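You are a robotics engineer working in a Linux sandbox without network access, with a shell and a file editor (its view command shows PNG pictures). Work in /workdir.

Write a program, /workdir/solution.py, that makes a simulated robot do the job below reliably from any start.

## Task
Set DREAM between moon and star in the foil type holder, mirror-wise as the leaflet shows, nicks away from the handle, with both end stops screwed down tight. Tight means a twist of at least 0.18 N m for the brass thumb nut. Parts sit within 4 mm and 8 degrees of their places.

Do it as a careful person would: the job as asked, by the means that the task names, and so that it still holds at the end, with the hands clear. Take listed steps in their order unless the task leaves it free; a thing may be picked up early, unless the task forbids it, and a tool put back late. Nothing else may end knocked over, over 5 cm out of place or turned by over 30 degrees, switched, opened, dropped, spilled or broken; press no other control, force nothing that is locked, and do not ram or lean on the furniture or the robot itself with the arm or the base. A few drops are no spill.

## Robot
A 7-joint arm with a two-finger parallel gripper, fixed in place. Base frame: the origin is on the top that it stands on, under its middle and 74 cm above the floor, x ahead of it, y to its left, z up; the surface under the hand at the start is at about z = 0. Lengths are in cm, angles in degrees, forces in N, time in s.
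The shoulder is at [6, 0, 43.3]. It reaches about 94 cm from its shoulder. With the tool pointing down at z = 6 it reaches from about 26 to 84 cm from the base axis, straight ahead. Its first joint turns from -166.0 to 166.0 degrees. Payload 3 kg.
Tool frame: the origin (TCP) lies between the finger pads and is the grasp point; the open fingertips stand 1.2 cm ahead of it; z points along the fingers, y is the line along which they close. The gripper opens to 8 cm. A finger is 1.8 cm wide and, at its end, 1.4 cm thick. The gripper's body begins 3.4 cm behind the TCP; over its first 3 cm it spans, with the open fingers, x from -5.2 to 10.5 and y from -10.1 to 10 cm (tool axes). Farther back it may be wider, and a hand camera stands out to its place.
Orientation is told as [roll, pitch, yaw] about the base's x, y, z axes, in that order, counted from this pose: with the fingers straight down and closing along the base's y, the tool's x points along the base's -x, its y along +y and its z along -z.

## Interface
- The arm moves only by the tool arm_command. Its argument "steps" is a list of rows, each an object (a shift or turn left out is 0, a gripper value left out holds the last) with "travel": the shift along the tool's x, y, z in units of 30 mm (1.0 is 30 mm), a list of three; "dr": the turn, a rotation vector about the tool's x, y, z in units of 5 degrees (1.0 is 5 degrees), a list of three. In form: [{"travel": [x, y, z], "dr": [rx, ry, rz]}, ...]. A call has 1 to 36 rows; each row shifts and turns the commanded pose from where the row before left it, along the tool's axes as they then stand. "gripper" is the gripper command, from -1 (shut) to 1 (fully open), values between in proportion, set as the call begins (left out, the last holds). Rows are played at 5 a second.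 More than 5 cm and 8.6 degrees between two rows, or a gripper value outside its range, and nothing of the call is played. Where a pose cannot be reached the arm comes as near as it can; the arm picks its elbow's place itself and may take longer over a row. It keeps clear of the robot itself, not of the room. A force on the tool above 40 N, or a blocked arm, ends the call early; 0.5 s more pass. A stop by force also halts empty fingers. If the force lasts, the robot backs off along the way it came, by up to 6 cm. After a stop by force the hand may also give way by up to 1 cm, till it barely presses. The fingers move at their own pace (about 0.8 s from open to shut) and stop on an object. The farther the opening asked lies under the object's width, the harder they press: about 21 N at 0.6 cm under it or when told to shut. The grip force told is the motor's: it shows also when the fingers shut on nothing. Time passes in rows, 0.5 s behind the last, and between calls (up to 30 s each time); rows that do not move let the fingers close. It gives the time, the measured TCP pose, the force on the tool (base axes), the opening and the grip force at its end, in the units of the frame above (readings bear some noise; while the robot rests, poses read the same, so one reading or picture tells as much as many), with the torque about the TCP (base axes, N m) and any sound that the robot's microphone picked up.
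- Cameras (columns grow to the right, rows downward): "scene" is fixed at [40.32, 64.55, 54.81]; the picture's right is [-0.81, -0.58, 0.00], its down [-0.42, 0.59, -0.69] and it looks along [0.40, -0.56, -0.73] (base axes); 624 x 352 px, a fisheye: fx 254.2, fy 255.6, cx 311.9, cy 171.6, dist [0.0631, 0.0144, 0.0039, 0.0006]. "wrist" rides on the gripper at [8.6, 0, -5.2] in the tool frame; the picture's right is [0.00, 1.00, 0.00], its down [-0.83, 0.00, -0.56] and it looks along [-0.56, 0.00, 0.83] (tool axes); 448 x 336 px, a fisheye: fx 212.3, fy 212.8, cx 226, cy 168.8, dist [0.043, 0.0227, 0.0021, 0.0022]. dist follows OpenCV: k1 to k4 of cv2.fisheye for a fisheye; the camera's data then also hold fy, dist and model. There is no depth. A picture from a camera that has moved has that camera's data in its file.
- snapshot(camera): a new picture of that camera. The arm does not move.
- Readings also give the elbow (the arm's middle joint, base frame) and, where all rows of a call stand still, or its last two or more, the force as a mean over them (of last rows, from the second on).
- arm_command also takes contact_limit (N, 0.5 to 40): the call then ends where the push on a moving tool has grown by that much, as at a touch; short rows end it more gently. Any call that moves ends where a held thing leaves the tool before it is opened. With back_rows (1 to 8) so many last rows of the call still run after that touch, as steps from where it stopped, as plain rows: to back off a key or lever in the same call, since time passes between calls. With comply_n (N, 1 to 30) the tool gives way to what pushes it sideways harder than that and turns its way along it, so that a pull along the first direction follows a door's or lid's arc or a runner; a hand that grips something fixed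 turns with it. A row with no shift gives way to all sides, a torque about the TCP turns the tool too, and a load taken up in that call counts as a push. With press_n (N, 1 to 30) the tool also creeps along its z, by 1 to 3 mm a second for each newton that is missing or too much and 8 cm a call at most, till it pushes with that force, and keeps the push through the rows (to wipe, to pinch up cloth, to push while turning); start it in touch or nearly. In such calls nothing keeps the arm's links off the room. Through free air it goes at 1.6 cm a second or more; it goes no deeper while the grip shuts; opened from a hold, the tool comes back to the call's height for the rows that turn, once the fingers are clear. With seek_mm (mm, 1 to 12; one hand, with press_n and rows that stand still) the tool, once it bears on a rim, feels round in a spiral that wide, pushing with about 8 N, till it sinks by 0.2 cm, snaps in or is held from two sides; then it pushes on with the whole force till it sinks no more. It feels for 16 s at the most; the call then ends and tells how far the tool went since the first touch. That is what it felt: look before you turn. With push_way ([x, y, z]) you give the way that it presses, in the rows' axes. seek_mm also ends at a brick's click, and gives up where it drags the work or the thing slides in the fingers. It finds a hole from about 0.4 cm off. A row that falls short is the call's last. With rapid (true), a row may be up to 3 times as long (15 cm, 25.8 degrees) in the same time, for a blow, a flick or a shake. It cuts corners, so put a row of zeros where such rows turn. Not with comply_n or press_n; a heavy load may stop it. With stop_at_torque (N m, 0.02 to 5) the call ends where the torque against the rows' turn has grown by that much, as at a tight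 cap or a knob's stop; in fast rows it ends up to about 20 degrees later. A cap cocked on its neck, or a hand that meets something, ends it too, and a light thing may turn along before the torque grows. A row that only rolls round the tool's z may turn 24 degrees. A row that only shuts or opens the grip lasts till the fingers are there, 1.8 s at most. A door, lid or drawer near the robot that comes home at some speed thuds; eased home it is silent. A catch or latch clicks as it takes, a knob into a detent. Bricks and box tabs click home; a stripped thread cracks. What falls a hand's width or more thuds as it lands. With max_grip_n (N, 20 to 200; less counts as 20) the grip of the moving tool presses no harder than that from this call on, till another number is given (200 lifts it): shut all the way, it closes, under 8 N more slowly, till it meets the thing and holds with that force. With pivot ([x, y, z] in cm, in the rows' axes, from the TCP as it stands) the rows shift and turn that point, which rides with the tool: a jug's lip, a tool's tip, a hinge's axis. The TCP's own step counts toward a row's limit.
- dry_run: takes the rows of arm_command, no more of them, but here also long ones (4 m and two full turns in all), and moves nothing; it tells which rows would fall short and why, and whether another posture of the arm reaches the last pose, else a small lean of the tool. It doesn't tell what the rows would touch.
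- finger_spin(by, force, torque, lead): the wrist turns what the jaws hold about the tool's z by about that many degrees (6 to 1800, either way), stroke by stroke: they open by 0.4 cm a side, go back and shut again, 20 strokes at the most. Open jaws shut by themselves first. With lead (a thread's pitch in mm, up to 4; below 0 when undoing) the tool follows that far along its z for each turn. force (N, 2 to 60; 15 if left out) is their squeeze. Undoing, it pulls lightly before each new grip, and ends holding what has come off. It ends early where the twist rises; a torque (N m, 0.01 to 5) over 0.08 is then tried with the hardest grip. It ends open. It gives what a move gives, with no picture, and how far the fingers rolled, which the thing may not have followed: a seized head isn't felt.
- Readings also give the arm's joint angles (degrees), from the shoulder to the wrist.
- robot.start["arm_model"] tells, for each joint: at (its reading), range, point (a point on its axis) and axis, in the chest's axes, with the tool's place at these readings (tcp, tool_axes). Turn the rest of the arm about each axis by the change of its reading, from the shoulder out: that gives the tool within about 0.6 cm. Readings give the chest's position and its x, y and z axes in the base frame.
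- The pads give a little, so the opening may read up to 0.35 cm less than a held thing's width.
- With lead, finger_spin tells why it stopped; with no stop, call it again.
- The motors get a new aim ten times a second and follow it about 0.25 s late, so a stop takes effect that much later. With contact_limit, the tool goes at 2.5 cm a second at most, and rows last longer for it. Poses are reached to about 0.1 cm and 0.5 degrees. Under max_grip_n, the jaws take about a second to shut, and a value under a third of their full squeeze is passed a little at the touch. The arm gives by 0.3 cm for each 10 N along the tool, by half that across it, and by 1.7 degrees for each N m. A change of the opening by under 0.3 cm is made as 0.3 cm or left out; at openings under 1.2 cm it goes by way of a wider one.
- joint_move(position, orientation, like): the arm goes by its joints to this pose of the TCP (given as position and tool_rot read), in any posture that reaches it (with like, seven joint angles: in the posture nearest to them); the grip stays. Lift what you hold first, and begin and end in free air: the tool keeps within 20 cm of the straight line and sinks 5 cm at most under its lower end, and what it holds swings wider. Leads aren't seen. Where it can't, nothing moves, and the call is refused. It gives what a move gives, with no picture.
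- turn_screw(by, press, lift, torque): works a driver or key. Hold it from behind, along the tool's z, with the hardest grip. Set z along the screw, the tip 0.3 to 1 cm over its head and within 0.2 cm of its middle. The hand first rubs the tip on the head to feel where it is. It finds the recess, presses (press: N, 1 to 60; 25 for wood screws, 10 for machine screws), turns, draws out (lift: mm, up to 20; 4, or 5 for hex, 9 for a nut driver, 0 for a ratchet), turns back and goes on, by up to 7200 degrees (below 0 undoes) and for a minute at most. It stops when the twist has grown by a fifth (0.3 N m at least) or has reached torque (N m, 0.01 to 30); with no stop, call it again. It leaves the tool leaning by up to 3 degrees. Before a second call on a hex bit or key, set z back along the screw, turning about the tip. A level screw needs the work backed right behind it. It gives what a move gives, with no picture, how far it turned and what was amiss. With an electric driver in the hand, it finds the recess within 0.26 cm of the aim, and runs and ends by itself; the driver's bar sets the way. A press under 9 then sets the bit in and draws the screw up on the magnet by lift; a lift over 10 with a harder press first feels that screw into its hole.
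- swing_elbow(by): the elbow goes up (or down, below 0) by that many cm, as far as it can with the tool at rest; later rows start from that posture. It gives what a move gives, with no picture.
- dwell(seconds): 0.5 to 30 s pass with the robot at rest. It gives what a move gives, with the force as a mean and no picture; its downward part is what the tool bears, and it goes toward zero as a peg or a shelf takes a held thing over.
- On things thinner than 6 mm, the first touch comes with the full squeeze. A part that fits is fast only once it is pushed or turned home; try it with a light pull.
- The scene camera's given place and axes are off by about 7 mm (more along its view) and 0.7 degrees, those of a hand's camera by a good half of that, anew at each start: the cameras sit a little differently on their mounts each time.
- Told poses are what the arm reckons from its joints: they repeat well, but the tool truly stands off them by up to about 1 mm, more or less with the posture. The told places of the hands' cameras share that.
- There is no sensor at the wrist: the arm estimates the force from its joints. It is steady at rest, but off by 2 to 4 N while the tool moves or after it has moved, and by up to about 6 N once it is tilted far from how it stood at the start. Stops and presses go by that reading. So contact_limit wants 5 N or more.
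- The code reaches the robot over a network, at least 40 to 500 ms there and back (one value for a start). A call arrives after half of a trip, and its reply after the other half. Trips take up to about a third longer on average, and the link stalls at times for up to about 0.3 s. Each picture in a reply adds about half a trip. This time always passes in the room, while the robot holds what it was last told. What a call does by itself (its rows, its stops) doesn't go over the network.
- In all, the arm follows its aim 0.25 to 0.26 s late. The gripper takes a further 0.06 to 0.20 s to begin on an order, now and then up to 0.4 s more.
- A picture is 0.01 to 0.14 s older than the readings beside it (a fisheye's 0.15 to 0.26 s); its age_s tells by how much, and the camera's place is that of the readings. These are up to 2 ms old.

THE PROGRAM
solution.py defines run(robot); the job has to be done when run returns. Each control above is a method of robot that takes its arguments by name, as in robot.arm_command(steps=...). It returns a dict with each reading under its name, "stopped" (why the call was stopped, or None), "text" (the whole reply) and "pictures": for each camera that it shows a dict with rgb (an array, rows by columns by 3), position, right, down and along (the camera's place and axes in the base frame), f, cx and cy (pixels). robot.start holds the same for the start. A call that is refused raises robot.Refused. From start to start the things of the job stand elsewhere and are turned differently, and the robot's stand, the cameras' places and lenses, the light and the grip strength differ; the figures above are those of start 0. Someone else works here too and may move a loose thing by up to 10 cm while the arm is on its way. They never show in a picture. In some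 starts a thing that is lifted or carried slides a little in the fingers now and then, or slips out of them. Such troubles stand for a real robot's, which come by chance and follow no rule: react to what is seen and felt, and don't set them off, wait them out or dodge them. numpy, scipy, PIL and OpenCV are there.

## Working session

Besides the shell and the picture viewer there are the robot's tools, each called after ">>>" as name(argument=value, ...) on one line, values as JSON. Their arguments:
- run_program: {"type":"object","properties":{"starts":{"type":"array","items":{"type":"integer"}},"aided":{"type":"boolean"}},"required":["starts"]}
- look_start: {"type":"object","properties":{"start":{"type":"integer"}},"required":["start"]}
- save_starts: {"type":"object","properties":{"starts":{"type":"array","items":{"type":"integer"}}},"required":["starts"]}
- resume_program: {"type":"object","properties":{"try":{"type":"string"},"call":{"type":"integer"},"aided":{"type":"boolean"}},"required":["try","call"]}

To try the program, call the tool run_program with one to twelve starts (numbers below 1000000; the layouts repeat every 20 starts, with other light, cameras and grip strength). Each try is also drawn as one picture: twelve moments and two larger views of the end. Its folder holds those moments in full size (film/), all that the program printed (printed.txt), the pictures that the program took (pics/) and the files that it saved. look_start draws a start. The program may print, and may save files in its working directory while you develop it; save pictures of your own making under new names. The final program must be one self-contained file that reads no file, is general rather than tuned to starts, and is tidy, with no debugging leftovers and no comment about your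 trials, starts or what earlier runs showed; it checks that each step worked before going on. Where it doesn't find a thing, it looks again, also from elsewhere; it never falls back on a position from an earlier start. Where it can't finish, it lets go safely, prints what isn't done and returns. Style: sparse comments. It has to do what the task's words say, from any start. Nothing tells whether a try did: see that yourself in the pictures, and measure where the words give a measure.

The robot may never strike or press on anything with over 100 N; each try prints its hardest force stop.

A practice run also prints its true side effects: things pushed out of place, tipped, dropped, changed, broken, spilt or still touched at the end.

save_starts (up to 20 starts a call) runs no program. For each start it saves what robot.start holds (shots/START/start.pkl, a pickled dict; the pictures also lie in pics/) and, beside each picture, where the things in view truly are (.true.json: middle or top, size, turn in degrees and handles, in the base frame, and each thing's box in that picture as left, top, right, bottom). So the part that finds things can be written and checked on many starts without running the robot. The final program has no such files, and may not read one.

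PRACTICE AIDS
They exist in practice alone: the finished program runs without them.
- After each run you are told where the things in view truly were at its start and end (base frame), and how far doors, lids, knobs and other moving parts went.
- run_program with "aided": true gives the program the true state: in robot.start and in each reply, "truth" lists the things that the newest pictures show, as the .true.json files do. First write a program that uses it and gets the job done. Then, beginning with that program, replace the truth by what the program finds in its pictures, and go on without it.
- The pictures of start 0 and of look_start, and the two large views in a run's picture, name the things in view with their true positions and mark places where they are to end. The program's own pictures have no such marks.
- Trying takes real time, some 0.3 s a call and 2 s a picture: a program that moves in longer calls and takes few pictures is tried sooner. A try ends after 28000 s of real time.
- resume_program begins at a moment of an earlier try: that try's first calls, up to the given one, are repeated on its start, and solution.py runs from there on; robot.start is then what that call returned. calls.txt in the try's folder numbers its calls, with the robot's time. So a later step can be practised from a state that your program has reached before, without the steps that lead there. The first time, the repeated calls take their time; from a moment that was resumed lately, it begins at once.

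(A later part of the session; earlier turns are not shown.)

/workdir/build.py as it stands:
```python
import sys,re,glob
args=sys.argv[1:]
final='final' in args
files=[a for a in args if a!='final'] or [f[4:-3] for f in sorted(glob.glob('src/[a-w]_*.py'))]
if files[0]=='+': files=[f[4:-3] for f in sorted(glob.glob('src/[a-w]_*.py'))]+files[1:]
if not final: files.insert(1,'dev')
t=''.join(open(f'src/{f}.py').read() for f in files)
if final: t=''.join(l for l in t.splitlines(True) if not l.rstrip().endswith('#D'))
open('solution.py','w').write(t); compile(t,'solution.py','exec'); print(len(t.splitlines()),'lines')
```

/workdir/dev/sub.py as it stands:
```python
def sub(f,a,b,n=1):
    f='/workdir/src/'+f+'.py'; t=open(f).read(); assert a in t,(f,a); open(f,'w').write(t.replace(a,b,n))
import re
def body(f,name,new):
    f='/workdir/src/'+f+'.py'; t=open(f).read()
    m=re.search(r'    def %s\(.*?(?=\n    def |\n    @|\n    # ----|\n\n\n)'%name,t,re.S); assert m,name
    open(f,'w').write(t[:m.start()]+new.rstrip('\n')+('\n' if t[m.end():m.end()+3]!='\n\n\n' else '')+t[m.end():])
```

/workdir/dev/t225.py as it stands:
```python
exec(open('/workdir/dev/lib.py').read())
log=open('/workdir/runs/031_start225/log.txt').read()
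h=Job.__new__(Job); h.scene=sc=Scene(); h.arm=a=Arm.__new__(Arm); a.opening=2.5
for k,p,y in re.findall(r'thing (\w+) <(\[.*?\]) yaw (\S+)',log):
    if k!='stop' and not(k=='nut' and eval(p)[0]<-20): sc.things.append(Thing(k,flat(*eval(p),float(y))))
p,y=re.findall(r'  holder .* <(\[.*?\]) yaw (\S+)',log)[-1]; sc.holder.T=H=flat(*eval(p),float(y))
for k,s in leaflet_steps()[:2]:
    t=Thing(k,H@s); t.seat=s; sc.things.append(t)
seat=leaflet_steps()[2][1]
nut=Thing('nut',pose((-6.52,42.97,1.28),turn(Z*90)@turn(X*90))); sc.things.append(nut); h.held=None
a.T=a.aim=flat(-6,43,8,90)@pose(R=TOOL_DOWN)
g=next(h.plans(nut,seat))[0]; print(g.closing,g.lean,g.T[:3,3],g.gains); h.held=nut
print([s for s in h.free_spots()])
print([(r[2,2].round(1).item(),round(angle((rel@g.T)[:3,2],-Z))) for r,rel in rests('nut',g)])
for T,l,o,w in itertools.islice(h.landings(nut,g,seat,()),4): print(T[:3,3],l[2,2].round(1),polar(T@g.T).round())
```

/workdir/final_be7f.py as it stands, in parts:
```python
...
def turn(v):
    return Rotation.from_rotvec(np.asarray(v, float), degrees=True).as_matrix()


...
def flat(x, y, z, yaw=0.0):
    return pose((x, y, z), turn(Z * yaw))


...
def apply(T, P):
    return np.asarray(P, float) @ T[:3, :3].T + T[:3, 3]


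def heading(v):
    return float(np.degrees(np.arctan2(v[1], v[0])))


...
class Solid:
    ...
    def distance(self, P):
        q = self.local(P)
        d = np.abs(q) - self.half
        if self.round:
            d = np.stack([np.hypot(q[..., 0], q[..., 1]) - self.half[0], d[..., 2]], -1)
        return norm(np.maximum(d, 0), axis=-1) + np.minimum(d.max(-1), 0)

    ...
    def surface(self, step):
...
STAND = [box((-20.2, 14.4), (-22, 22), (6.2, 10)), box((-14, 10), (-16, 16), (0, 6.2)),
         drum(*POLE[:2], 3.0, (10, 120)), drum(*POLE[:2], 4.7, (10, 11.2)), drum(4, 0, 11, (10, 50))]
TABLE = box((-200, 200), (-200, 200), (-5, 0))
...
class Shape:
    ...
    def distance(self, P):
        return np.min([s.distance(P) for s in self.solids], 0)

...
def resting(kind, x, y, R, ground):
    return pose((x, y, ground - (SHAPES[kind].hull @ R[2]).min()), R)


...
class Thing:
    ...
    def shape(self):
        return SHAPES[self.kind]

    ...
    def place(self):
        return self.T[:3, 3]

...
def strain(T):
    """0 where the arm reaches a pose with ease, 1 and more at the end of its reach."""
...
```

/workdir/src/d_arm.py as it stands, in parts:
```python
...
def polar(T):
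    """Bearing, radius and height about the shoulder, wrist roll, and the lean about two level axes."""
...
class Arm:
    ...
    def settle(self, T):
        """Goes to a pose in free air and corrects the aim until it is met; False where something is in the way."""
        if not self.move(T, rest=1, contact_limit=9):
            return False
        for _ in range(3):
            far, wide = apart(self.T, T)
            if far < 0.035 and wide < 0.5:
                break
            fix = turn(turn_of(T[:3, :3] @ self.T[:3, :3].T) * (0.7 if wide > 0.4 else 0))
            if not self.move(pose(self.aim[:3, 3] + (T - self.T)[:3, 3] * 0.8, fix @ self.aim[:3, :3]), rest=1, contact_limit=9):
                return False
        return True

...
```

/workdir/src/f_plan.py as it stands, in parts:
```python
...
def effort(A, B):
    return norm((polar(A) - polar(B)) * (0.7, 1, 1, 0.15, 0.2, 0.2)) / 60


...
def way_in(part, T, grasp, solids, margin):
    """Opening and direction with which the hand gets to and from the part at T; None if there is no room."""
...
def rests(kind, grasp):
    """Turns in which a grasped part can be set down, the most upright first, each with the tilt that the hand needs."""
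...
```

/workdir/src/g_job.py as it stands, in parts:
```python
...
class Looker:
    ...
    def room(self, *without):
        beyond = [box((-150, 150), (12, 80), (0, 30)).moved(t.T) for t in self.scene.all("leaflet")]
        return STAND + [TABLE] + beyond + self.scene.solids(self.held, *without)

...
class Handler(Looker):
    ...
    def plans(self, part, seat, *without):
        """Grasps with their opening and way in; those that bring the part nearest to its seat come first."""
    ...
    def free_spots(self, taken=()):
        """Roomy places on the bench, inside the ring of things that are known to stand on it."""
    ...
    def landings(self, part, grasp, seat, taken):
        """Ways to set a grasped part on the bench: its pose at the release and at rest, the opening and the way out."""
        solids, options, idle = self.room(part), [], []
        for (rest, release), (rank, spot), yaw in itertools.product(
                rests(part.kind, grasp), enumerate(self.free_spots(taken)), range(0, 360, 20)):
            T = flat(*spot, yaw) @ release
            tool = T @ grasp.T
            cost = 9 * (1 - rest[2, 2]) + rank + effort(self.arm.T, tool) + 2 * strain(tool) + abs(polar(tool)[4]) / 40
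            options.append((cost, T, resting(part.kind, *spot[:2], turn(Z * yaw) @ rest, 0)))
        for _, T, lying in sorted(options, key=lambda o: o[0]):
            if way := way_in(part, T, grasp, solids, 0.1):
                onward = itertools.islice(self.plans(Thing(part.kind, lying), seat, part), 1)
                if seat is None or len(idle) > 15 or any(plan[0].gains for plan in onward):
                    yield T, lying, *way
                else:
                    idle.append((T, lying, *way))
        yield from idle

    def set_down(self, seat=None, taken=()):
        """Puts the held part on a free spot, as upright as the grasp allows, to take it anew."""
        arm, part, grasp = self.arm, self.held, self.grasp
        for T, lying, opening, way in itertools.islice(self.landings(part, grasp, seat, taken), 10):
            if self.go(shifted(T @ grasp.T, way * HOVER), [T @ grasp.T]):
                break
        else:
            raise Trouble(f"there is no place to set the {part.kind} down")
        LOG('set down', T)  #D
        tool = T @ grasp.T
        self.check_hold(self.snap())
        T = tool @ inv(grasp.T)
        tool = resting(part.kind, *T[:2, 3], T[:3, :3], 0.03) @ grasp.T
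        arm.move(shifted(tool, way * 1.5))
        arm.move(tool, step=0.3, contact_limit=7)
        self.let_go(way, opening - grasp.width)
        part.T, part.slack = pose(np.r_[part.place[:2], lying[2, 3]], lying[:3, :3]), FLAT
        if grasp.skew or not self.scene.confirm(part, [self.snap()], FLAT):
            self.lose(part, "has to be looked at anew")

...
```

```bash
cd /workdir && sed -n 420,800p src/g_job.py
```

```text
        rim = holder.shape.skin[::9]
        fixed = [s for s in self.room(holder, *loose, *self.riders()) if s is not TABLE]
        need = min(1.0, clearance(apply(holder.T, rim), fixed) - 0.2)
        for goal in goals:
            stations = [between(holder.T, goal, share) for share in np.linspace(1, 0.1, 7)]
            if all(clearance(apply(H, rim), fixed, 1.0) >= need for H in stations):
                for part in loose:
                    if any(clearance(apply(H, rim), part.solids, 1.0) < 0.7 for H in stations):
                        self.take(part)
                        self.set_down(taken=[s for H in stations for s in holder.solids_at(H)])
                if self.home is None:
                    self.home = holder.T
                if self.drag_holder(goal):
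                    return
        raise Trouble("the holder cannot be slid to where the hand has room")

    def working_places(self):
        holder = self.scene.holder
        solids = self.room(holder, *self.scene.parts)
        rim, loose = holder.shape.skin[::9], [s for p in self.movable() for s in p.solids]
        moves = itertools.product(np.arange(-15, 15.1, 1.5), np.arange(-15, 15.1, 1.5), range(-40, 41, 10))
        goals = [holder.T @ flat(x, y, 0, yaw) for x, y, yaw in moves]

        def cost(H):
            far, wide = apart(holder.T, H)
            behind = max(heading(p - SHOULDER) for p in apply(H, [X * STUD_X, X * -STUD_X])) - 100
            return far + wide / 4 + max(behind, 0) / 3 + 4 * (clearance(apply(H, rim), loose, 1.0) < 0.7)

        return (H for H in sorted(goals, key=cost) if workable(H, solids, 0.8))

    def make_room(self):
        """Slides the holder away from the robot's stand where that leaves the hand no room."""
        holder = self.scene.holder
        for _ in range(5):
            if workable(holder.T, self.room(holder, *self.scene.parts), -0.4 if self.fitted else 0):
                return
            self.move_holder(self.working_places())

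    def put_holder_back(self):
        holder, middle = self.scene.holder, pose(Y * 3.9)
        for _ in range(5):
            if self.home is None or (np.array(apart(holder.T @ middle, self.home @ middle)) < (3.5, 15)).all():
                return
            self.move_holder([between(holder.T, self.home, share) for share in (1, 0.9, 0.8, 0.7, 0.6, 0.5)])
        raise Trouble("the holder does not slide back")

    # ---- fitting the parts

    def bring_over(self, seat):
        """Carries the held part over its seat and measures both there; gives the views, or None if the grasp will not do."""
        tool = self.scene.holder.T @ seat @ self.grasp.T
        if not self.go(shifted(tool, Z * 3.8), [tool]):
            return None
        views = self.pair_of_views()
        self.require_hold()
        if not self.measure_holder(views):
            self.view_holder()
            raise Trouble("the holder has moved")
        return views if self.check_hold(views[-1]) and self.fits_seat(self.held, self.grasp, seat) else None

    def slipped(self):
        return self.arm.dropped or self.arm.opening < min(1.0, self.grasp.width / 2)

    def require_hold(self):
        if self.slipped():
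            raise Trouble(f"the {self.held.kind} slipped out of the fingers")

    def lower(self, seat, height, trials, push=6):
        """Lowers the held part from a height to its seat, trying shifts in turn where it is held up."""
        arm, H = self.arm, self.scene.holder.T
        for x, y in trials:
            tool = H @ shifted(seat, (x, y, 0.05)) @ self.grasp.T
            over = shifted(tool, Z * height)
            if not arm.settle(over):
                break
            arm.move(shifted(arm.aim, Z * -height), step=0.25, contact_limit=push)
            self.require_hold()
            if arm.T[2, 3] < tool[2, 3] + 0.2 + height / 12:
                return True
            LOG('BLOCKED', x, y, offset(arm.T, tool))  #D
            arm.move(shifted(arm.aim, Z * (over[2, 3] + 0.3 - arm.aim[2, 3])), rest=2)
            self.require_hold()
            if not self.check_hold(self.snap()):
                break
        arm.move(shifted(arm.aim, Z * 1.5))
        return False

    def set_stop(self, part, seat):
        """Threads the stop on its stud, then draws it outward so that it passes the end of the block."""
        arm = self.arm
        if not (self.bring_over(seat) and self.lower(shifted(seat, Z * (FLOOR - PLATE_TOP + 0.15)), 0.95, ROUND_STUD)):
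            return False
        down, outward = shifted(arm.aim, Z * (PLATE_TOP - FLOOR - 0.15)), (self.scene.holder.T @ seat)[:3, 0]
        down[2, 3] = (self.scene.holder.T @ seat @ self.grasp.T)[2, 3] + 0.05
        for draw in (0.08, 0.17, 0, 0.26):
            arm.move(shifted(down, outward * draw + Z * 1.6))
            arm.move(shifted(down, outward * draw), step=0.25, contact_limit=12)
            if arm.T[2, 3] < down[2, 3] + 0.4:
                self.let_go()
                self.press_stop(part, seat)
                return True
            LOG('BLOCKED', draw, 0, offset(arm.T, down))  #D
        arm.move(shifted(down, Z * HOVER), step=1)
        return False

    def upright_at(self, place, part):
        """The upright tool at a place, rolled as little as its room there allows."""
        roll = np.clip(polar(self.arm.T)[3], *roll_range(place, self.room(part)))
        return from_polar(np.r_[polar(pose(place, TOOL_DOWN))[:3], roll, 0, 0])

    def press_stop(self, part, seat):
        """Presses the foot down on both sides of the stud, where it may have canted."""
        arm = self.arm
        tool = self.upright_at(apply(self.scene.holder.T @ seat, (HOLE_X, 0, FOOT - 0.1)), part)
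        if self.go(shifted(tool, Z * HOVER), [tool]):
            arm.grip(1.4)
            arm.move(shifted(tool, Z * 2.5))
            arm.move(shifted(tool, Z * -0.1), step=0.3, contact_limit=20)
            LOG('  press', offset(arm.T, tool), arm.force)  #D
            arm.move(shifted(arm.T, Z * 0.3), step=0.3)
            arm.grip(3)
            arm.back_off(shifted(tool, Z * HOVER))
            arm.grip(4)

    def set_type(self, part, seat):
        arm, scene = self.arm, self.scene
        if not (views := self.bring_over(seat)):
            return False
        x, half = seat[0, 3], FACES[part.kind][0] / 2
        low, high, beside = -LINE_END + half, LINE_END - half, []
        for other in [p for p in self.fitted.values() if p.kind in FACES]:
            if abs(other.seat[0, 3] - x) < 3:
                beside.append(other)
                if scene.confirm(other, views, SHOWN):
                    other.seat = inv(scene.holder.T) @ other.T
            at, reach = other.seat[0, 3], half + FACES[other.kind][0] / 2
            low, high = (max(low, at + reach), high) if at < x else (low, min(high, at - reach))
        play = min(0.6, (high - low) / 2)
        entry = min(max(x, low + play), high - play)
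        LOG('  slot', low, high, entry)  #D
        trials = [(0, 0), (0.15, 0), (-0.15, 0), (0, 0.2), (0, -0.2), (0.3, 0), (-0.3, 0)]
        if not self.lower(shifted(seat, X * (entry - x)), 2.6, trials, 12):
            for other in beside if play < 0.1 else []:
                self.unseat(other)
            self.missed = [(scene.holder.T @ seat)[:3, 3]]
            return False
        if part.kind != "R":
            way = x + 0.05 * np.sign(x) - (inv(scene.holder.T) @ arm.T @ inv(self.grasp.T))[0, 3]
            arm.move(shifted(arm.aim, scene.holder.T[:3, 0] * way), step=0.15, rest=1, contact_limit=16)
        self.require_hold()
        self.let_go()
        return True

    def stroke(self, axis, span, pace, **options):
        """Turns the hand with the thread about a stud; gives whether the twist stopped it."""
        start = inv(axis) @ self.arm.aim
        turns = np.linspace(0, span, int(np.ceil(abs(span) / pace)) + 1)[1:]
        self.arm.follow([axis @ flat(0, 0, -a / 360 * PITCH, -a) @ start for a in turns], **options)
        return "torque" in (self.arm.stopped or "")

    def set_nut(self, part, seat):
        arm, holder = self.arm, self.scene.holder
        low, high = roll_range(apply(holder.T @ seat, Z * 0.75), self.room())
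        seat = seat @ flat(0, 0, 0, polar(holder.T @ seat @ self.grasp.T)[3] - (3 * low + high) / 4)
        if not (self.bring_over(seat) and self.lower(shifted(seat, Z * (THREAD - 0.1)), 1.1, ROUND_STUD)):
            return False
        self.stroke(pose((arm.aim @ inv(self.grasp.T))[:3, 3]), 0.7 * (high - low), 7.5, stop_at_torque=TIGHT)
        part.T, self.held = arm.T @ inv(self.grasp.T), None
        self.screw_down(part, seat)
        return True

    def nut_height(self, part, axis, expected):
        """How far above its seat the nut is seen on the stud."""
        view = self.snap()
        T, found = max((fit(part.shape, shifted(axis, Z * z), [view], (0.06, 0.06, 0.3, 0.5, 0.5, 1), (4, 3, 2))
                        for z in expected + np.arange(-0.4, 0.5, 0.2)), key=lambda result: result[1])
        LOG('  nut', found, offset(T, axis), axis[:3, 3])  #D
        return T[2, 3] - axis[2, 3] if found > 0.3 else expected

    def screw_down(self, part, seat):
        """Runs a nut down its stud stroke by stroke, until it is seen on its seat and slow strokes meet the full twist."""
        arm = self.arm
        axis = pose(np.r_[part.place[:2], (self.scene.holder.T @ seat)[2, 3]])
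        low, high = roll_range(apply(axis, Z * 0.75), self.room(part))
        height, to_go = part.place[2] - axis[2, 3], 360 * TURNS
        stops, felt, tight = 0, True, False

        def upright(z, roll):
            return from_polar(np.r_[polar(axis @ pose(R=TOOL_DOWN))[:2], z, roll, 0, 0])

        def follow_stud():
            across = arm.T[:3, 1] * (1, 1, 0)
            axis[:3, 3] += 0.7 * across * (across @ (arm.T - axis)[:3, 3])

        for _ in range(int(2 * to_go / max(high - low, 60)) + 24):
            arm.grip(3.6)
            z, roll = polar(arm.aim)[2:4]
            start = max(low, min(roll, high - 60)) if stops else low
            arm.follow([upright(z, r) for r in np.linspace(roll, start, int(abs(roll - start) / 7.9) + 2)[1:]], rest=2)
            arm.drop_offset()
            height = max(self.nut_height(part, axis, height), 0)
            # The twist reading is noisy: short of the thread's end it takes more stops in a row to be believed.
            if tight := height < 0.35 and stops > (5 if to_go > 0 else 2):
                break
            arm.move(upright(axis[2, 3] + height + 0.8, start))
            arm.grip(0)
            if not (felt := 2.2 < arm.opening < 2.9):
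                break
            follow_stud()
            # Well past the thread's end the fingers are slipping: ask only for what their grip can give.
            twist = TIGHT if to_go > -90 else float(np.clip(0.0095 * arm.reply["grip_force"], 0.2, TIGHT))
            if stops > 2 and height >= 0.35:
                self.stroke(axis, low - start, 7.5)
                stops = 0
            elif stops:
                stops = stops + 1 if self.stroke(axis, min(45, high - start), 2, stop_at_torque=twist) else 0
            else:
                stops = int(self.stroke(axis, high - start, 7.5, stop_at_torque=0.85 * twist))
            LOG('  stroke', stops, polar(arm.T)[3] - start, twist, arm.reply['torque'][2], to_go)  #D
            follow_stud()
            turned = polar(arm.T)[3] - start
            height, to_go = height - turned / 360 * PITCH, to_go - turned
        arm.grip(3.6)
        part.T = shifted(axis, Z * max(height, 0))
        arm.back_off(shifted(arm.aim, Z * HOVER), rest=2)
        if not felt:
            raise self.lose(part, "is not on its stud")
        if not tight:
            raise Trouble("the nut does not come tight")

    def go_on_screwing(self, part, seat):
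        arm = self.arm
        tool = self.upright_at(np.r_[(self.scene.holder.T @ seat)[:2, 3], part.place[2] + 0.8], part)
        if not self.go(shifted(tool, Z * HOVER), [tool]):
            raise Trouble("the nut is out of the hand's reach")
        arm.grip(3.8)
        if not arm.move(tool, contact_limit=9):
            arm.move(shifted(tool, Z * HOVER))
            raise self.lose(part, "could not be reached")
        self.screw_down(part, seat)

    def unseat(self, part):
        part.seat = None
        self.fitted = {step: p for step, p in self.fitted.items() if p is not part}

    def shows_seated(self, part, seat, views):
        """Whether the views show the part on its seat; None where they do not show it."""
        part.T = self.scene.holder.T @ seat
        if not (views and self.scene.confirm(part, views, SHOWN)):
            return None
        error = offset(inv(self.scene.holder.T) @ part.T, seat)
        LOG('SITS', part.kind, error, self.arm.reply['time_s'])  #D
        return norm(error[:2]) < 0.36 and abs(error[2]) < 0.38 and norm(error[3:]) < 7

    def sits(self, part, seat, views):
        """Whether the part is on its seat, with a closer look where the views leave doubt."""
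        if self.shows_seated(part, seat, views):
            return True
        LOG('TROUBLE doubt', part.kind)  #D
        views = self.looks((self.scene.holder.T @ seat)[:3, 3], 15, 3)
        if views:
            self.measure_holder(views)
        if (seated := self.shows_seated(part, seat, views)) is None:
            self.lose(part, "is not on its seat")
        return bool(seated)

    def clear_seat(self, part, seat):
        """Sets aside loose parts that stand on or against the seat."""
        body = apply(self.scene.holder.T @ seat, part.shape.skin)
        for other in self.movable():
            if other is not part and clearance(body, other.solids) < 0.3:
                self.take(other)
                self.set_down()

    def fit_part(self, step):
        kind, seat = self.steps[step]
        if not self.held:
            self.make_room()
        part = self.held or self.find(kind, (self.scene.holder.T @ seat)[:3, 3])
        above = offset(part.T, self.scene.holder.T @ seat)[:3]
        if not self.held and part.kind == "nut" and norm(above[:2]) < 0.5 and above[2] < THREAD + 0.3:
            self.go_on_screwing(part, seat)
        else:
            if not self.held:
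                self.clear_seat(part, seat)
                self.take(part, seat)
            setter = {"stop": self.set_stop, "nut": self.set_nut}.get(kind, self.set_type)
            if part.slack is LOOSE or not (self.fits_seat(part, self.grasp, seat) and setter(part, seat)):
                return self.set_down(seat)
        views = self.pair_of_views()
        if not self.measure_holder(views):
            views = self.view_holder()
        part.T = self.scene.holder.T @ seat
        LOG(*(['SITS nut'] if kind == 'nut' else ['  -']))  #D
        if kind == "nut" or self.sits(part, seat, views):
            part.seat = inv(self.scene.holder.T) @ part.T
            self.fitted[step] = part

    def check_line(self):
        views = self.view_holder()
        for step, part in list(self.fitted.items()):
            if part.kind in FACES and not self.sits(part, self.steps[step][1], views):
                self.unseat(part)
        return not self.left()

    def left(self):
        return [step for step in range(len(self.steps)) if step not in self.fitted]

    def recover(self):
        """After a failed step: gives up a part that is no longer in the fingers."""
        arm = self.arm
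        if self.held:
            arm.follow([], rest=3)
            if self.slipped():
                part, self.held = self.held, None
                part.T = arm.T
                print(f"Looking again: {self.lose(part, 'slipped out of the fingers')}.")
                arm.grip(3.6)
                arm.move(shifted(arm.T, Z * max(10 - arm.T[2, 3], 0)), step=1.5)

    def persist(self, action, tries, done=None):
        """Repeats an action until it goes through, or until done() where that is given."""
        reason = "it did not work"
        for _ in range(tries):
            try:
                action()
                if done is None or done():
                    return
            except (Trouble, self.robot.Refused) as trouble:
                LOG('TROUBLE', trouble)  #D
                reason = trouble
                self.recover()
        raise Trouble(reason)

    def work(self):
        self.persist(self.get_bearings, 4)
        for _ in range(3 * len(self.steps)):
            if self.left():
                step = self.left()[0]
                self.persist(lambda: self.fit_part(step), 18, lambda: self.left()[:1] != [step] and not self.held)
                continue
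            self.persist(self.check_line, 3)
            if not self.left():
                before = self.scene.holder.T
                self.persist(self.put_holder_back, 3)
                if self.scene.holder.T is before:
                    return
        raise Trouble("the type does not stay in its places")

    def withdraw(self):
        """Sets down whatever is still in the fingers and lifts the hand clear."""
        arm = self.arm
        if self.held:
            try:
                self.set_down()
            except Exception:
                self.recover()
        if self.held:
            arm.move(shifted(arm.T, Z * -arm.T[2, 3]), step=1.0, contact_limit=7)
            self.let_go()
        arm.move(shifted(arm.T, Z * max(16 - arm.T[2, 3], 0)), contact_limit=15)


def run(robot):
    robot = Spy(robot)  #D
    job = Job(robot)
    try:
        job.work()
    except Exception as trouble:
        LOG('END', __import__('traceback').format_exc()[-600:])  #D
        left = ", ".join(job.steps[step][0] for step in job.left()) or "the last check and the holder's return"
        print(f"Not done: {left} ({trouble}).")
    job.withdraw()
```

```bash
cd /workdir/dev && cat >> t225.py <<'EOF'
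for t in sc.things: print(t.kind, t.place.round(1), round(heading(t.T[:3,0])))
solids=h.room(nut)
rest,release=next(rests('nut',g))
for spot in h.free_spots():
    out=[]
    for yaw in range(0,360,20):
        T=flat(*spot,yaw)@release
        w=way_in(nut,T,g,solids,0.1)
        if w:
            lying=resting('nut',*spot[:2],turn(Z*yaw)@rest,0)
            p=next(h.plans(Thing('nut',lying),seat,nut),None)
            out.append((yaw,round(strain(T@g.T),2),p and (p[0].gains,p[0].lean)))
    print(spot,out)
EOF
python3 t225.py | tail -n +8
```

```text
board [20.  55.9 -0. ] 47
board [-27.4  12.7  -0. ] 49
holder [ 2.9 35.  -0. ] 10
leaflet [-20.7  53.8   0. ] 44
A [20.7 45.7  2.2] 41
P [25.5 50.8  2.2] 45
L [18.2 52.8  2.2] -130
D [23.  57.9  2.2] -38
nut [ 2.8 64.6  1. ] -17
R [-26.4   2.5   2.2] 42
star [23.3 39.1  1. ] -82
E [-24.5  14.7   2.2] 54
M [-29.1   9.5   2.2] -128
moon [-21.7   7.7   2.2] 136
stop [13.8 36.8  2.3] 10
stop [-7.9 33.1  2.3] -170
nut [-6.5 43.   1.3] 90
[-6.63 43.49 -0.  ] []
[-18.76  31.29  -0.  ] []
[ 0.26 50.74 -0.  ] []
```

```bash
cd /workdir/dev && sed -n '1,/^g=next/p' t225.py > t225b.py && cat >> t225b.py <<'EOF'
solids=h.room(nut)
rest,release=next(rests('nut',g))
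holder=sc.holder
standing = np.vstack([STAND[1].surface(20)] + [apply(t.T, t.shape.skin) for t in sc.things])
ring = cv2.convexHull(np.float32(standing[standing[:, 2] < 1, :2]))
for y in range(68,14,-4):
    row=''
    for x in range(-40,44,4):
        P=np.array([[x,y,0.]])
        ins=cv2.pointPolygonTest(ring,(x,y),True)
        room=min(s.distance(P+Z*z)[0] for s in h.room() if s is not TABLE for z in (.5,8))
        if ins<2: row+='  ~'
        elif room<3: row+='  #'
        else:
            n=sum(bool(way_in(nut,flat(x,y,0,yaw)@release,g,solids,.1)) for yaw in range(0,360,20))
            row+=('%3d'%n) if room>=5 else ('%3s'%('.%d'%n))
    print('%3d'%y,row)
EOF
time python3 t225b.py; grep -n "def lattice" -A6 ../src/*.py; grep -n "def strain" -A16 ../src/d_arm.py
```

```text
[-1.  0.  0.] -27 [0.   0.71 0.76] True
 68   ~  ~  ~  ~  ~  ~  #  #  #  # .0  # .0  #  #  #  ~  ~  ~  ~  ~
 64   ~  ~  ~  ~  ~  #  #  #  #  #  #  #  #  #  #  #  #  ~  ~  ~  ~
 60   ~  ~  ~  ~  #  #  #  #  #  #  #  #  #  #  #  #  #  #  ~  ~  ~
 56   ~  ~  ~  #  #  #  #  #  #  # .0  #  #  #  #  #  #  #  #  ~  ~
 52   ~  ~  #  # .0  #  #  #  # .0  0  #  #  #  #  #  #  #  #  ~  ~
 48   ~  #  # .0  #  #  #  # .1 .0  #  #  #  #  #  #  #  #  ~  ~  ~
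 44   ~  # .0  #  #  #  # .1  0 .0  #  # .0  #  #  #  #  #  ~  ~  ~
 40  .0 .0  #  #  #  # .0 .0 .1  #  #  #  #  #  #  #  # .5  ~  ~  ~
 36   3  #  #  #  # .0 .0  #  #  #  #  #  #  #  #  #  #  ~  ~  ~  ~
 32   5  4  #  # .0  1 .0  #  #  #  #  #  #  #  # .4  6  ~  ~  ~  ~
 28   5 .4  #  #  # .0  1  #  #  # .0 .0 .0  1  3  5 10  ~  ~  ~  ~
 24  .5  #  #  #  #  #  #  #  #  #  #  #  #  #  #  7  ~  ~  ~  ~  ~
 20   #  #  #  #  #  #  #  #  #  #  #  #  #  #  #  6  ~  ~  ~  ~  ~
 16   #  #  #  #  #  #  #  #  #  #  #  #  #  #  #  ~  ~  ~  ~  ~  ~
../src/c_kit.py:79:def lattice(half_x, half_y, step):
../src/c_kit.py-80-    ticks = [np.arange(-int(h / step), int(h / step) + 1) * step for h in (half_x, half_y)]
../src/c_kit.py-81-    return np.dstack(np.meshgrid(*ticks, [0.0]))
../src/c_kit.py-82-
../src/c_kit.py-83-
../src/c_kit.py-84-def face_patterns():
../src/c_kit.py-85-    """Each glyph at each heading, as weights over a square patch."""
21:def strain(T):
22-    """0 where the arm reaches a pose with ease, 1 and more at the end of its reach."""
23-    axis = T[:3, 2]
24-    flange = T[:3, 3] - 20.7 * axis - SHOULDER
25-    wrist = flange - 8.8 * unit(flange - axis * (flange @ axis))
26-    span = norm(wrist)
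27-    if not 20 < span < 71.8:
28-        return 2.0
29-    slope = np.degrees(np.arcsin(-wrist[2] / span) + np.arccos((span ** 2 + 476) / (78.56 * span))) + 12.1
30-    bend = 90 - slope - np.degrees(np.arctan2(axis @ unit(wrist * (1, 1, 0)), -axis[2]))
31-    roll = abs(polar(T)[3] + 45)
32-    return max(0, (span - 66) / 5.2, (26 - span) / 5, (-bend - 15) / 18, (roll - 125) / 33)
33-
34-
35-def glide(states):
36-    """Poses along straight lines between polar states."""
37-    path = []
real	0m3.574s
user	0m3.529s
sys	0m0.099s
```

```bash
cd /workdir/dev && python3 - <<'EOF'
exec(open('sub.py').read())
sub('g_job','''        for _ in range(3):
            if np.isfinite(merit.max()):''','''        for _ in range(8):
            if np.isfinite(merit.max()):''')
sub('g_job','''            cost = 9 * (1 - rest[2, 2]) + rank + effort(self.arm.T, tool) + 2 * strain(tool) + abs(polar(tool)[4]) / 40
            options.append((cost, T, resting(part.kind, *spot[:2], turn(Z * yaw) @ rest, 0)))
        for _, T, lying in sorted(options, key=lambda o: o[0]):
            if way := way_in(part, T, grasp, solids, 0.1):
                onward = itertools.islice(self.plans(Thing(part.kind, lying), seat, part), 1)
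                if seat is None or len(idle) > 15 or any(plan[0].gains for plan in onward):
                    yield T, lying, *way
''','''            cost = 20 * (1 - rest[2, 2]) + rank + effort(self.arm.T, tool) + 2 * strain(tool) + abs(polar(tool)[4]) / 40
            options.append((cost, rank, T, resting(part.kind, *spot[:2], turn(Z * yaw) @ rest, 0)))
        for _, rank, T, lying in sorted(options, key=lambda o: o[0]):
            if offered.count(rank) < 5 and (way := way_in(part, T, grasp, solids, 0.1)):
                onward = itertools.islice(self.plans(Thing(part.kind, lying), seat, part), 1)
                if seat is None or len(idle) > 15 or any(plan[0].gains for plan in onward):
                    offered.append(rank)
                    yield T, lying, *way
''')
sub('g_job','solids, options, idle = self.room(part), [], []','solids, options, offered, idle = self.room(part), [], [], []')
sub('g_job','itertools.islice(self.landings(part, grasp, seat, taken), 10)','itertools.islice(self.landings(part, grasp, seat, taken), 20)')
EOF
cd .. && python3 build.py && cd dev && sed -i '/^for t in sc.things/,$d' t225.py && sed -i 's/landings(nut,g,seat,()),4)/landings(nut,g,seat,()),8)/' t225.py && time python3 t225.py; sed -n 35,175p ../src/d_arm.py
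```

```text
2238 lines
[-1.  0.  0.] -27 [0.   0.71 0.76] True
[array([-6.63, 43.49, -0.  ]), array([-18.76,  31.29,  -0.  ]), array([ 0.26, 50.74, -0.  ]), array([20.37, 27.77, -0.  ]), array([20.07, 17.57, -0.  ])]
[(1.0, 47), (-0.0, 27)]
[20.37 27.77  1.2 ] 1.0 [63. 32.  2.  3.  2. 47.]
[20.37 27.77  1.2 ] 1.0 [62. 32.  2. 22. 18. 43.]
[20.37 27.77  1.2 ] 1.0 [62. 32.  2. 42. 31. 35.]
[20.37 27.77  1.2 ] 1.0 [62. 31.  2. 62. 41. 22.]
[20.37 27.77  1.2 ] 1.0 [62. 31.  2. 82. 47.  7.]
[-6.63 43.49  1.32] 0.0 [105.  45.   2. -75.  26.  -7.]
[-6.63 43.49  1.32] 0.0 [105.  45.   2. -95.  27.   2.]
[-18.76  31.29   1.32] 0.0 [127.  40.   2. -93.  27.   1.]
def glide(states):
    """Poses along straight lines between polar states."""
    path = []
    for a, b in zip(states, states[1:]):
        d = b - a
        length = norm([np.radians(d[0]) * max(a[1], b[1]), d[1], d[2]])
        n = int(np.ceil(max(length / 3.0, (abs(d[0] - d[3]) + norm(d[4:])) / 7.5, 1e-3)))
        path += [from_polar(a + d * (i + 1) / n) for i in range(n)]
    return path


def row(A, B):
    step = inv(A) @ B
    return {"travel": (step[:3, 3] / 3).tolist(), "dr": (turn_of(step[:3, :3]) / 5).tolist()}


def aloft(T):
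    state = polar(T)
    return from_polar(np.r_[state[0], np.clip(state[1], 45, 48), 19, state[3], state[4:] / 2])


class Joints:
    def __init__(self, start):
        model = start["arm_model"]
        chest = pose(start["chest position"], np.transpose(start["chest axes"]))
        self.at, (self.low, self.high) = np.array(model["at"]), np.transpose(model["range"])
        self.points, self.axes = apply(chest, model["point"]), unit(model["axis"] @ chest[:3, :3].T)
        self.tool = chest @ pose(model["tcp"], np.transpose(model["tool_axes"]))

    def chain(self, angles):
        """The tool's pose, and a point and the direction of each joint's axis."""
        T, points, axes = np.eye(4), [], []
        for point, axis, change in zip(self.points, self.axes, angles - self.at):
            points.append(apply(T, point))
            axes.append(T[:3, :3] @ axis)
            T = T @ pose(point, turn(axis * change)) @ pose(-point)
        return T @ self.tool, np.array(points), np.array(axes)

    def solve(self, goal, angles):
        for _ in range(40):
            T, points, axes = self.chain(angles)
            error = offset(goal, T)
            if norm(error) < 0.05:
                break
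            J = np.c_[np.radians(np.cross(axes, T[:3, 3] - points)), axes]
            step = J @ np.linalg.solve(J.T @ J + 1e-3 * np.eye(6), error)
            angles = np.clip(angles + step / max(1, np.abs(step).max() / 25), self.low + 2, self.high - 2)
        return angles

    def best_posture(self, goal):
        """The joint angles for a pose that keep best clear of the joints' ends and of the pole."""
        def cost(angles):
            T, points, axes = self.chain(angles)
            forearm = np.linspace(points[3], points[5], 5)
            pole = norm((np.vstack([forearm, forearm + 8 * axes[5]]) - POLE)[:, :2], axis=1).min()
            ends = np.maximum(25 - np.minimum(angles - self.low, self.high - angles), 0)
            return 20 * norm(offset(goal, T)) + norm(ends) / 3 + max(16 - pole, 0) + abs(angles[2]) / 30 + abs(angles[4]) / 60

        bearing, roll = polar(goal)[[0, 3]]
        seeds = [(bearing - lag, 35, lag, 130, twist, 20, roll - twist)
                 for lag in (-40, -20, 0, 20, 40) for twist in (-70, 0, 70)]
        return min((self.solve(goal, np.clip(seed, self.low, self.high)) for seed in seeds), key=cost)


class Arm:
    def __init__(self, robot):
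        self.robot, self.joints = robot, Joints(robot.start)
        self.aim, self.dropped, self.cramped = None, False, False
        self.note(robot.start, True)

    def note(self, reply, new_aim=False):
        self.reply = reply
        R = Rotation.from_euler("xyz", reply["tool_rot"], degrees=True).as_matrix() @ TOOL_DOWN
        self.T = pose(reply["position"], R)
        self.opening = reply["gripper_width"]
        self.force = np.array(reply.get("mean force", reply["contact_force"]))  #D
        self.stopped = reply["stopped"]
        self.dropped |= "left the tool" in (self.stopped or "")
        self.cramped |= "robot's body" in (self.stopped or "") or "another posture" in reply["text"]
        self.astray = not new_aim and bool((np.array(apart(self.aim, self.T)) > (0.6, 2.5)).any())
        if new_aim or self.stopped or self.astray:
            self.aim = self.T
        return reply

    def follow(self, path, step=4.5, twist=8.0, rest=0, **options):
        """Goes through the poses; False where it was stopped or fell short."""
        rows, at = [], self.aim
        for goal in path:
            far, wide = apart(at, goal)
            n = max(1, int(np.ceil(max(far / step, wide / twist))))
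            for T in [between(at, goal, (k + 1) / n) for k in range(n)]:
                rows.append((row(at, T), T))
                at = T
        rows += [({}, at)] * rest
        for i in range(0, len(rows), 36):
            chunk = rows[i:i + 36]
            reply = self.robot.arm_command(steps=[r for r, _ in chunk], **options)
            self.aim = chunk[-1][1]
            self.note(reply)
            LOG('  mv', len(chunk), chunk[-1][1][:3, 3], self.T[:3, 3] - chunk[-1][1][:3, 3], reply['tool_rot'], 'F', self.force, 'w', self.opening, options, (self.stopped or '')[:70], 'ASTRAY' * self.astray, {k: v for k, v in EXTRA(reply).items() if not k.startswith('stop')})  #D
            if self.stopped or self.astray:
                return False
        return True

    def move(self, T, **options):
        return self.follow([T], **options)

    def back_off(self, T, rest=0):
        """Draws the hand back, going on where a passing force has stopped it."""
        if not any(self.move(T, step=step, rest=rest) for step in (1.5, 0.5, 0.5)) and self.stopped:
            raise Trouble(f"the hand does not come free: {self.stopped}")

    def drop_offset(self):
        """In free air: forgets an offset between aim and tool that a load or a stop has left."""
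        if (np.array(apart(self.aim, self.T)) > (0.14, 0.7)).any():
            self.aim = self.T

    def settle(self, T):
        """Goes to a pose in free air and corrects the aim until it is met; False where something is in the way."""
        if not self.move(T, rest=1, contact_limit=9):
            return False
        for _ in range(3):
            far, wide = apart(self.T, T)
            if far < 0.035 and wide < 0.5:
                break
            fix = turn(turn_of(T[:3, :3] @ self.T[:3, :3].T) * (0.7 if wide > 0.4 else 0))
            if not self.move(pose(self.aim[:3, 3] + (T - self.T)[:3, 3] * 0.8, fix @ self.aim[:3, :3]), rest=1, contact_limit=9):
                return False
        return True

    def grip(self, opening, rest=1):
        self.follow([], rest=rest, gripper=float(np.clip(opening / 4 - 1, -1, 1)))
        self.dropped = False

    def hindrance(self, path):
        """Why the arm could not go through the poses; empty if it can."""
        path = path[::-1][::len(path) // 36 + 1][::-1]
        try:
            reply = self.robot.dry_run(steps=[row(A, B) for A, B in zip([self.aim] + path, path)])
        except self.robot.Refused:
            return "refused"
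real	0m14.025s
user	0m14.069s
sys	0m0.036s
```

>>> run_program(starts=[225,165,185,174])

```text
start 225: the program ran to its end; ended at 1759 s after 1106 calls; force stops 0; side effects: none; picture: runs/032_start225/film.png
truly, at the start (base frame, cm): foil type holder middle [-1.4, 33.9, 1.7], turned 45.0 degrees; star ornament middle [23.2, 39.1, 1.2], turned -83.0 degrees; brass letter a middle [20.6, 45.7, 2.4], turned 41.0 degrees; brass letter d middle [22.9, 58.0, 2.4], turned -37.0 degrees; black end stop middle [-37.0, 11.3, 2.5], turned 179.0 degrees; black end stop middle [11.6, 57.3, 2.5], turned 47.0 degrees; brass thumb nut middle [-35.4, 24.0, 1.3], turned -130.0 degrees; brass thumb nut middle [2.7, 64.6, 1.0], turned -14.0 degrees; brass letter p middle [25.4, 50.8, 2.4], turned 44.0 degrees; brass letter l middle [18.1, 52.9, 2.4], turned -130.0 degrees; second type board middle [20.0, 56.0, 0.6], turned 47.0 degrees
truly, at the end (base frame, cm): foil type holder middle [-1.2, 34.3, 1.7], turned 41.0 degrees; star ornament middle [-3.7, 27.0, 3.6], turned 41.0 degrees; brass letter m middle [-1.8, 28.7, 3.6], turned 41.0 degrees; brass letter a middle [0.3, 30.4, 3.6], turned 41.0 degrees; brass letter e middle [1.9, 31.8, 3.6], turned 41.0 degrees; brass letter r middle [3.4, 33.1, 3.6], turned 41.0 degrees; brass letter d middle [5.0, 34.6, 3.6], turned 41.0 degrees; moon ornament middle [6.5, 35.9, 3.6], turned 41.0 degrees; black end stop middle [-7.0, 24.0, 2.3], turned -138.0 degrees; black end stop middle [9.7, 38.6, 2.3], turned 41.0 degrees; brass thumb nut middle [10.9, 39.8, 2.7], turned -127.0 degrees; brass thumb nut middle [-8.3, 23.0, 2.7], turned -115.0 degrees; foil type leaflet middle [-21.0, 53.7, 13.3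], turned 45.0 degrees; brass letter l middle [18.1, 52.9, 2.4], turned -130.0 degrees; brass letter p middle [25.4, 50.8, 2.4], turned 44.0 degrees; second type board middle [20.0, 56.0, 0.6], turned 47.0 degrees
Looking again: the nut slipped out of the fingers.
Looking again: the M slipped out of the fingers.
Looking again: the R slipped out of the fingers.

start 165: the program ran to its end; ended at 2107 s after 1229 calls; force stops 0; side effects: none; picture: runs/032_start165/film.png
truly, at the start (base frame, cm): foil type holder middle [-1.4, 33.9, 1.7], turned 45.0 degrees; star ornament middle [23.2, 39.1, 1.2], turned -83.0 degrees; brass letter a middle [20.6, 45.7, 2.4], turned 41.0 degrees; brass letter d middle [22.9, 58.0, 2.4], turned -37.0 degrees; black end stop middle [-37.0, 11.2, 2.5], turned 179.0 degrees; black end stop middle [11.6, 57.3, 2.5], turned 47.0 degrees; brass thumb nut middle [2.7, 64.6, 1.0], turned -14.0 degrees; brass letter p middle [25.4, 50.8, 2.4], turned 44.0 degrees; brass letter l middle [18.1, 52.9, 2.4], turned -130.0 degrees; second type board middle [20.0, 56.0, 0.6], turned 47.0 degrees
truly, at the end (base frame, cm): foil type holder middle [-1.3, 34.2, 1.7], turned 44.0 degrees; star ornament middle [-3.5, 26.8, 3.6], turned 44.0 degrees; brass letter m middle [-1.6, 28.5, 3.6], turned 44.0 degrees; brass letter a middle [0.1, 30.2, 3.6], turned 44.0 degrees; brass letter e middle [1.8, 31.8, 3.6], turned 44.0 degrees; brass letter r middle [3.3, 33.3, 3.6], turned 43.0 degrees; brass letter d middle [4.9, 34.7, 3.6], turned 43.0 degrees; moon ornament middle [6.4, 36.1, 3.6], turned 43.0 degrees; black end stop middle [-6.6, 23.7, 2.3], turned -136.0 degrees; black end stop middle [9.3, 39.0,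 2.3], turned 43.0 degrees; brass thumb nut middle [-7.9, 22.6, 2.7], turned 127.0 degrees; brass thumb nut middle [10.6, 40.2, 2.7], turned -126.0 degrees; foil type leaflet middle [-21.0, 53.6, 13.3], turned 45.0 degrees; brass letter l middle [18.1, 52.9, 2.4], turned -130.0 degrees; brass letter p middle [25.4, 50.8, 2.4], turned 44.0 degrees; second type board middle [20.0, 56.0, 0.6], turned 47.0 degrees
Looking again: the E slipped out of the fingers.
Looking again: the E slipped out of the fingers.
Looking again: the E slipped out of the fingers.
Looking again: the moon slipped out of the fingers.

start 185: the program ran to its end; ended at 1845 s after 1006 calls; force stops 0; side effects: none; picture: runs/032_start185/film.png
truly, at the start (base frame, cm): foil type holder middle [-1.4, 33.9, 1.7], turned 45.0 degrees; star ornament middle [23.2, 39.1, 1.2], turned -83.0 degrees; brass letter m middle [-29.1, 9.4, 2.4], turned -128.0 degrees; brass letter a middle [20.6, 45.7, 2.4], turned 41.0 degrees; brass letter e middle [-24.5, 14.7, 2.4], turned 55.0 degrees; brass letter r middle [-26.4, 2.4, 2.4], turned 43.0 degrees; brass letter d middle [22.9, 58.0, 2.4], turned -37.0 degrees; moon ornament middle [-21.8, 7.6, 2.4], turned 136.0 degrees; black end stop middle [-37.0, 11.2, 2.5], turned 179.0 degrees; black end stop middle [11.6, 57.3, 2.5], turned 47.0 degrees; brass thumb nut middle [-35.4, 24.0, 1.3], turned -130.0 degrees; brass thumb nut middle [2.7, 64.6, 1.0], turned -14.0 degrees; foil type leaflet middle [-21.0, 53.6, 13.3], turned 45.0 degrees; brass letter l middle [18.1, 52.9, 2.4], turned -130.0 degrees
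truly, at the end (base frame, cm): foil type holder middle [-0.8, 34.8, 1.7], turned 38.0 degrees; star ornament middle [-3.6, 27.7, 3.6], turned 38.0 degrees; brass letter m middle [-1.6, 29.2, 3.6], turned 38.0 degrees; brass letter a middle [0.4, 30.8, 3.6], turned 38.0 degrees; brass letter e middle [2.0, 32.1, 3.6], turned 38.0 degrees; brass letter r middle [3.6, 33.3, 3.6], turned 39.0 degrees; brass letter d middle [5.4, 34.7, 3.6], turned 38.0 degrees; moon ornament middle [7.0, 35.9, 3.6], turned 38.0 degrees; black end stop middle [-7.0, 24.8, 2.3], turned -142.0 degrees; black end stop middle [10.3, 38.5, 2.3], turned 39.0 degrees; brass thumb nut middle [-8.4, 23.8, 2.7], turned 9.0 degrees; brass thumb nut middle [11.6, 39.6, 2.7], turned -31.0 degrees; foil type leaflet middle [-21.0, 53.6, 13.3], turned 45.0 degrees; brass letter l middle [18.1, 52.9, 2.4], turned -130.0 degrees; brass letter p middle [25.4, 50.8, 2.4], turned 44.0 degrees; second type board middle [20.0, 56.0, 0.6], turned 47.0 degrees

start 174: the program ran to its end; ended at 1262 s after 859 calls; force stops 1, the hardest at 40 N; side effects: none; picture: runs/032_start174/film.png
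truly, at the start (base frame, cm): foil type holder middle [27.8, 26.6, 1.7], turned -115.0 degrees; star ornament middle [63.0, 19.6, 2.4], turned 163.0 degrees; brass letter m middle [-16.0, 32.2, 2.4], turned -91.0 degrees; brass letter a middle [46.6, 26.2, 2.4], turned 95.0 degrees; brass letter e middle [-8.3, 29.0, 2.4], turned -5.0 degrees; brass letter r middle [-19.8, 24.3, 2.4], turned -17.0 degrees; brass letter d middle [58.9, 30.9, 2.4], turned -93.0 degrees; moon ornament middle [-12.9, 23.0, 2.4], turned 76.0 degrees; black end stop middle [-13.4, 39.7, 2.5], turned 41.0 degrees; black end stop middle [51.9, 39.8, 2.5], turned -9.0 degrees; brass thumb nut middle [-10.9, 49.8, 1.0], turned -46.0 degrees; brass thumb nut middle [68.2, 28.9, 1.3], turned -98.0 degrees; foil type leaflet middle [29.6, 58.6, 13.3], turned -4.0 degrees; brass letter l middle [52.0, 31.9, 2.4], turned 174.0 degrees; brass letter p middle [54.4, 24.8, 2.4], turned -12.0 degrees; second type board middle [55.5, 32.2, 0.6], turned -9.0 degrees
truly, at the end (base frame, cm): foil type holder middle [28.7, 26.7, 1.7], turned -116.0 degrees; star ornament middle [28.1, 34.3, 3.6], turned -116.0 degrees; brass letter m middle [27.0, 32.0, 3.6], turned -116.0 degrees; brass letter a middle [25.9, 29.8, 3.6], turned -116.0 degrees; brass letter e middle [25.0, 28.0, 3.6], turned -117.0 degrees; brass letter r middle [24.1, 26.1, 3.6], turned -116.0 degrees; brass letter d middle [23.1, 24.2, 3.6], turned -116.0 degrees; moon ornament middle [22.1, 22.2, 3.6], turned -116.0 degrees; black end stop middle [30.1, 38.3, 2.3], turned 64.0 degrees; black end stop middle [20.4, 18.5, 2.3], turned -117.0 degrees; brass thumb nut middle [19.6, 16.9, 2.7], turned 81.0 degrees; brass thumb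 nut middle [30.8, 39.9, 2.7], turned 5.0 degrees; brass letter l middle [52.0, 31.9, 2.4], turned 174.0 degrees; foil type leaflet middle [29.6, 58.6, 13.3], turned -4.0 degrees; brass letter p middle [54.4, 24.8, 2.4], turned -12.0 degrees; brass letter k middle [-6.0, 21.7, 2.4], turned -11.0 degrees
```

```bash
cd /workdir && cat src/x_nut.py build.py src/dev.py && grep -n "stroke" runs/032_start174/log.txt | grep -v "stroke 0" | head -30; tail -3 runs/032_start174/calls.txt; grep -h "  grip" runs/03[12]_*/log.txt | awk '{print $NF}' | sort -n | uniq -c | head -0; for r in runs/03[12]_*; do echo $r $(grep "  grip" $r/log.txt | head -3 | awk '{print $NF}'); done
```

```text
def run(robot):
    arm = Arm(robot)
    def rd(tag):
        r = arm.reply
        y = [t['yaw'] % 360 for t in robot.snapshot(camera='wrist')['truth'] if 'nut' in t['name'] and t['centre'][0] > 40]
        LOG(tag, r['tool_rot'][2], 'tq', r['torque'][2], 'F', arm.force, y, (r['stopped'] or '')[:110], {k: v for k, v in EXTRA(r).items() if k != 'stops so far'})
    def roll(a, step=3.0, rest=0, **k):
        n = int(np.ceil(abs(a) / step))
        return arm.follow([arm.aim @ flat(0, 0, 0, a * (i + 1) / n) for i in range(n)], rest=rest, **k)
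    T = flat(45.85, 25.97, 3.5, 150) @ pose(R=TOOL_DOWN)
    arm.move(T, rest=2); arm.settle(T); rd('open')
    for q in (0.1, 0.15, 0.2, 0.25, 0.3, 0.4, 0.5, 0.7, 1.0):
        arm.grip(0)
        roll(-60, 6); roll(12); a = arm.reply['tool_rot'][2]
        rd('  loose')
        roll(70, 2, stop_at_torque=q); rd(f'q {q}')
        arm.grip(3.3); arm.move(T)
    arm.grip(0); roll(-40, 6)
    o = []
    for i in range(22):
        roll(2.5); o.append(arm.reply['torque'][2])
    LOG(o); rd('end')
    for q in (0.1, 0.18, 0.25, 0.35, 0.5):
        arm.grip(3.3); arm.move(T); arm.grip(0); roll(-50, 6); arm.grip(3.3); arm.move(T)
        arm.note(robot.finger_spin(by=200, torque=q, lead=2.0), True); rd(f'spin {q}')
import sys,re,glob
args=sys.argv[1:]
final='final' in args
files=[a for a in args if a!='final'] or [f[4:-3] for f in sorted(glob.glob('src/[a-w]_*.py'))]
if files[0]=='+': files=[f[4:-3] for f in sorted(glob.glob('src/[a-w]_*.py'))]+files[1:]
if not final: files.insert(1,'dev')
t=''.join(open(f'src/{f}.py').read() for f in files)
if final: t=''.join(l for l in t.splitlines(True) if not l.rstrip().endswith('#D'))
open('solution.py','w').write(t); compile(t,'solution.py','exec'); print(len(t.splitlines()),'lines')


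import time as _time, pickle as _pickle
_LOGF = None
_CALLS = [0]
def LOG(*a):
    global _LOGF
    if _LOGF is None: _LOGF = open('log.txt', 'w', buffering=1)
    def f(v):
        if isinstance(v, np.ndarray):
            if v.shape == (4, 4): return f'<{f(v[:3, 3])} yaw {heading(v[:3, 0]):.1f} up {f(v[:3, 2])}>'
            return str(np.round(v, 2).tolist()).replace(' ', '')
        if isinstance(v, (float, np.floating)): return f'{v:.2f}'
        return str(v)
    print(f'{_CALLS[0]}|{_time.process_time():.0f}', *[f(v) for v in a if not (v is None or (isinstance(v, (str, dict)) and not v))], file=_LOGF)
def EXTRA(r):
    known = ('stopped', 'text', 'time_s', 'position', 'tool_rot', 'contact_force', 'torque', 'gripper_width', 'grip_force', 'joint angles', 'elbow', "joints allow a turn about the tool's z of", 'chest position', 'chest axes', 'truth', 'pictures', 'mean force')
    return {k: v for k, v in r.items() if k not in known}
class Spy:
    def __init__(s, r):
        s._r = r; s.start = r.start; s.Refused = r.Refused; s.last = r.start; s.truth = {}; s.f = open('shots.pkl', 'wb'); s.see(r.start)
    def see(s, d):
        for t in d.get('truth') or []:
            if 'yaw' in t and 'size' in t and 'centre' in t: s.truth[t['name'], round(t['centre'][0]), round(t['centre'][1])] = t
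    def __getattr__(s, n):
        def call(**k):
            _CALLS[0] += 1
            d = getattr(s._r, n)(**k)
            s.see(d)
            for w in ('thud', 'crack', 'click', 'sound', 'heard'):
                if w in d.get('text', ''): LOG('SOUND', d['text'][max(d['text'].find(w) - 30, 0):][:90].replace('\n', ' ')); break
            if 'position' in d: s.last = d
            if n == 'snapshot':
                c = dict(list(d['pictures'].values())[0]); c['rgb'] = cv2.imencode('.png', c['rgb'])[1]
                _pickle.dump(dict(call=_CALLS[0], pic=c, truth=d.get('truth'), tag=s.__dict__.get('tag'), **{k: s.last[k] for k in ('position', 'tool_rot', 'gripper_width', 'joint angles', 'time_s')}), s.f); s.f.flush()
            return d
        return call
317:315|50   stroke 1 108.91 0.33 -0.23 79.64
324:321|50   stroke 2 1.08 0.33 -0.11 -29.27
331:327|51   stroke 3 0.88 0.33 -0.09 -30.36
402:396|56   stroke 1 160.39 0.33 0.12 923.71
437:426|57   stroke 1 7.54 0.33 -0.02 -20.99
444:432|57   stroke 2 11.25 0.33 0.15 -28.53
451:438|57   stroke 3 0.29 0.33 0.25 -39.78
855 1259.2 s arm_command
856 1259.2 s snapshot
857 1261.6 s arm_command
runs/031_start221 27.30 27.30 26.90
runs/031_start223 40.00 40.60 40.30
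runs/031_start224 26.20 25.80 25.50
runs/031_start225 43.60 43.70 43.90
runs/031_start228 21.90 21.70 22.30
runs/031_start230 24.80 25.10 25.30
runs/031_start232 26.40 26.30 26.50
runs/031_start234 31.10 31.30 31.20
runs/032_start165 37.30 36.80 36.90
runs/032_start174 36.20 36.00 36.30
runs/032_start185 32.00 31.90 32.50
runs/032_start225 43.60 44.60 44.50
```

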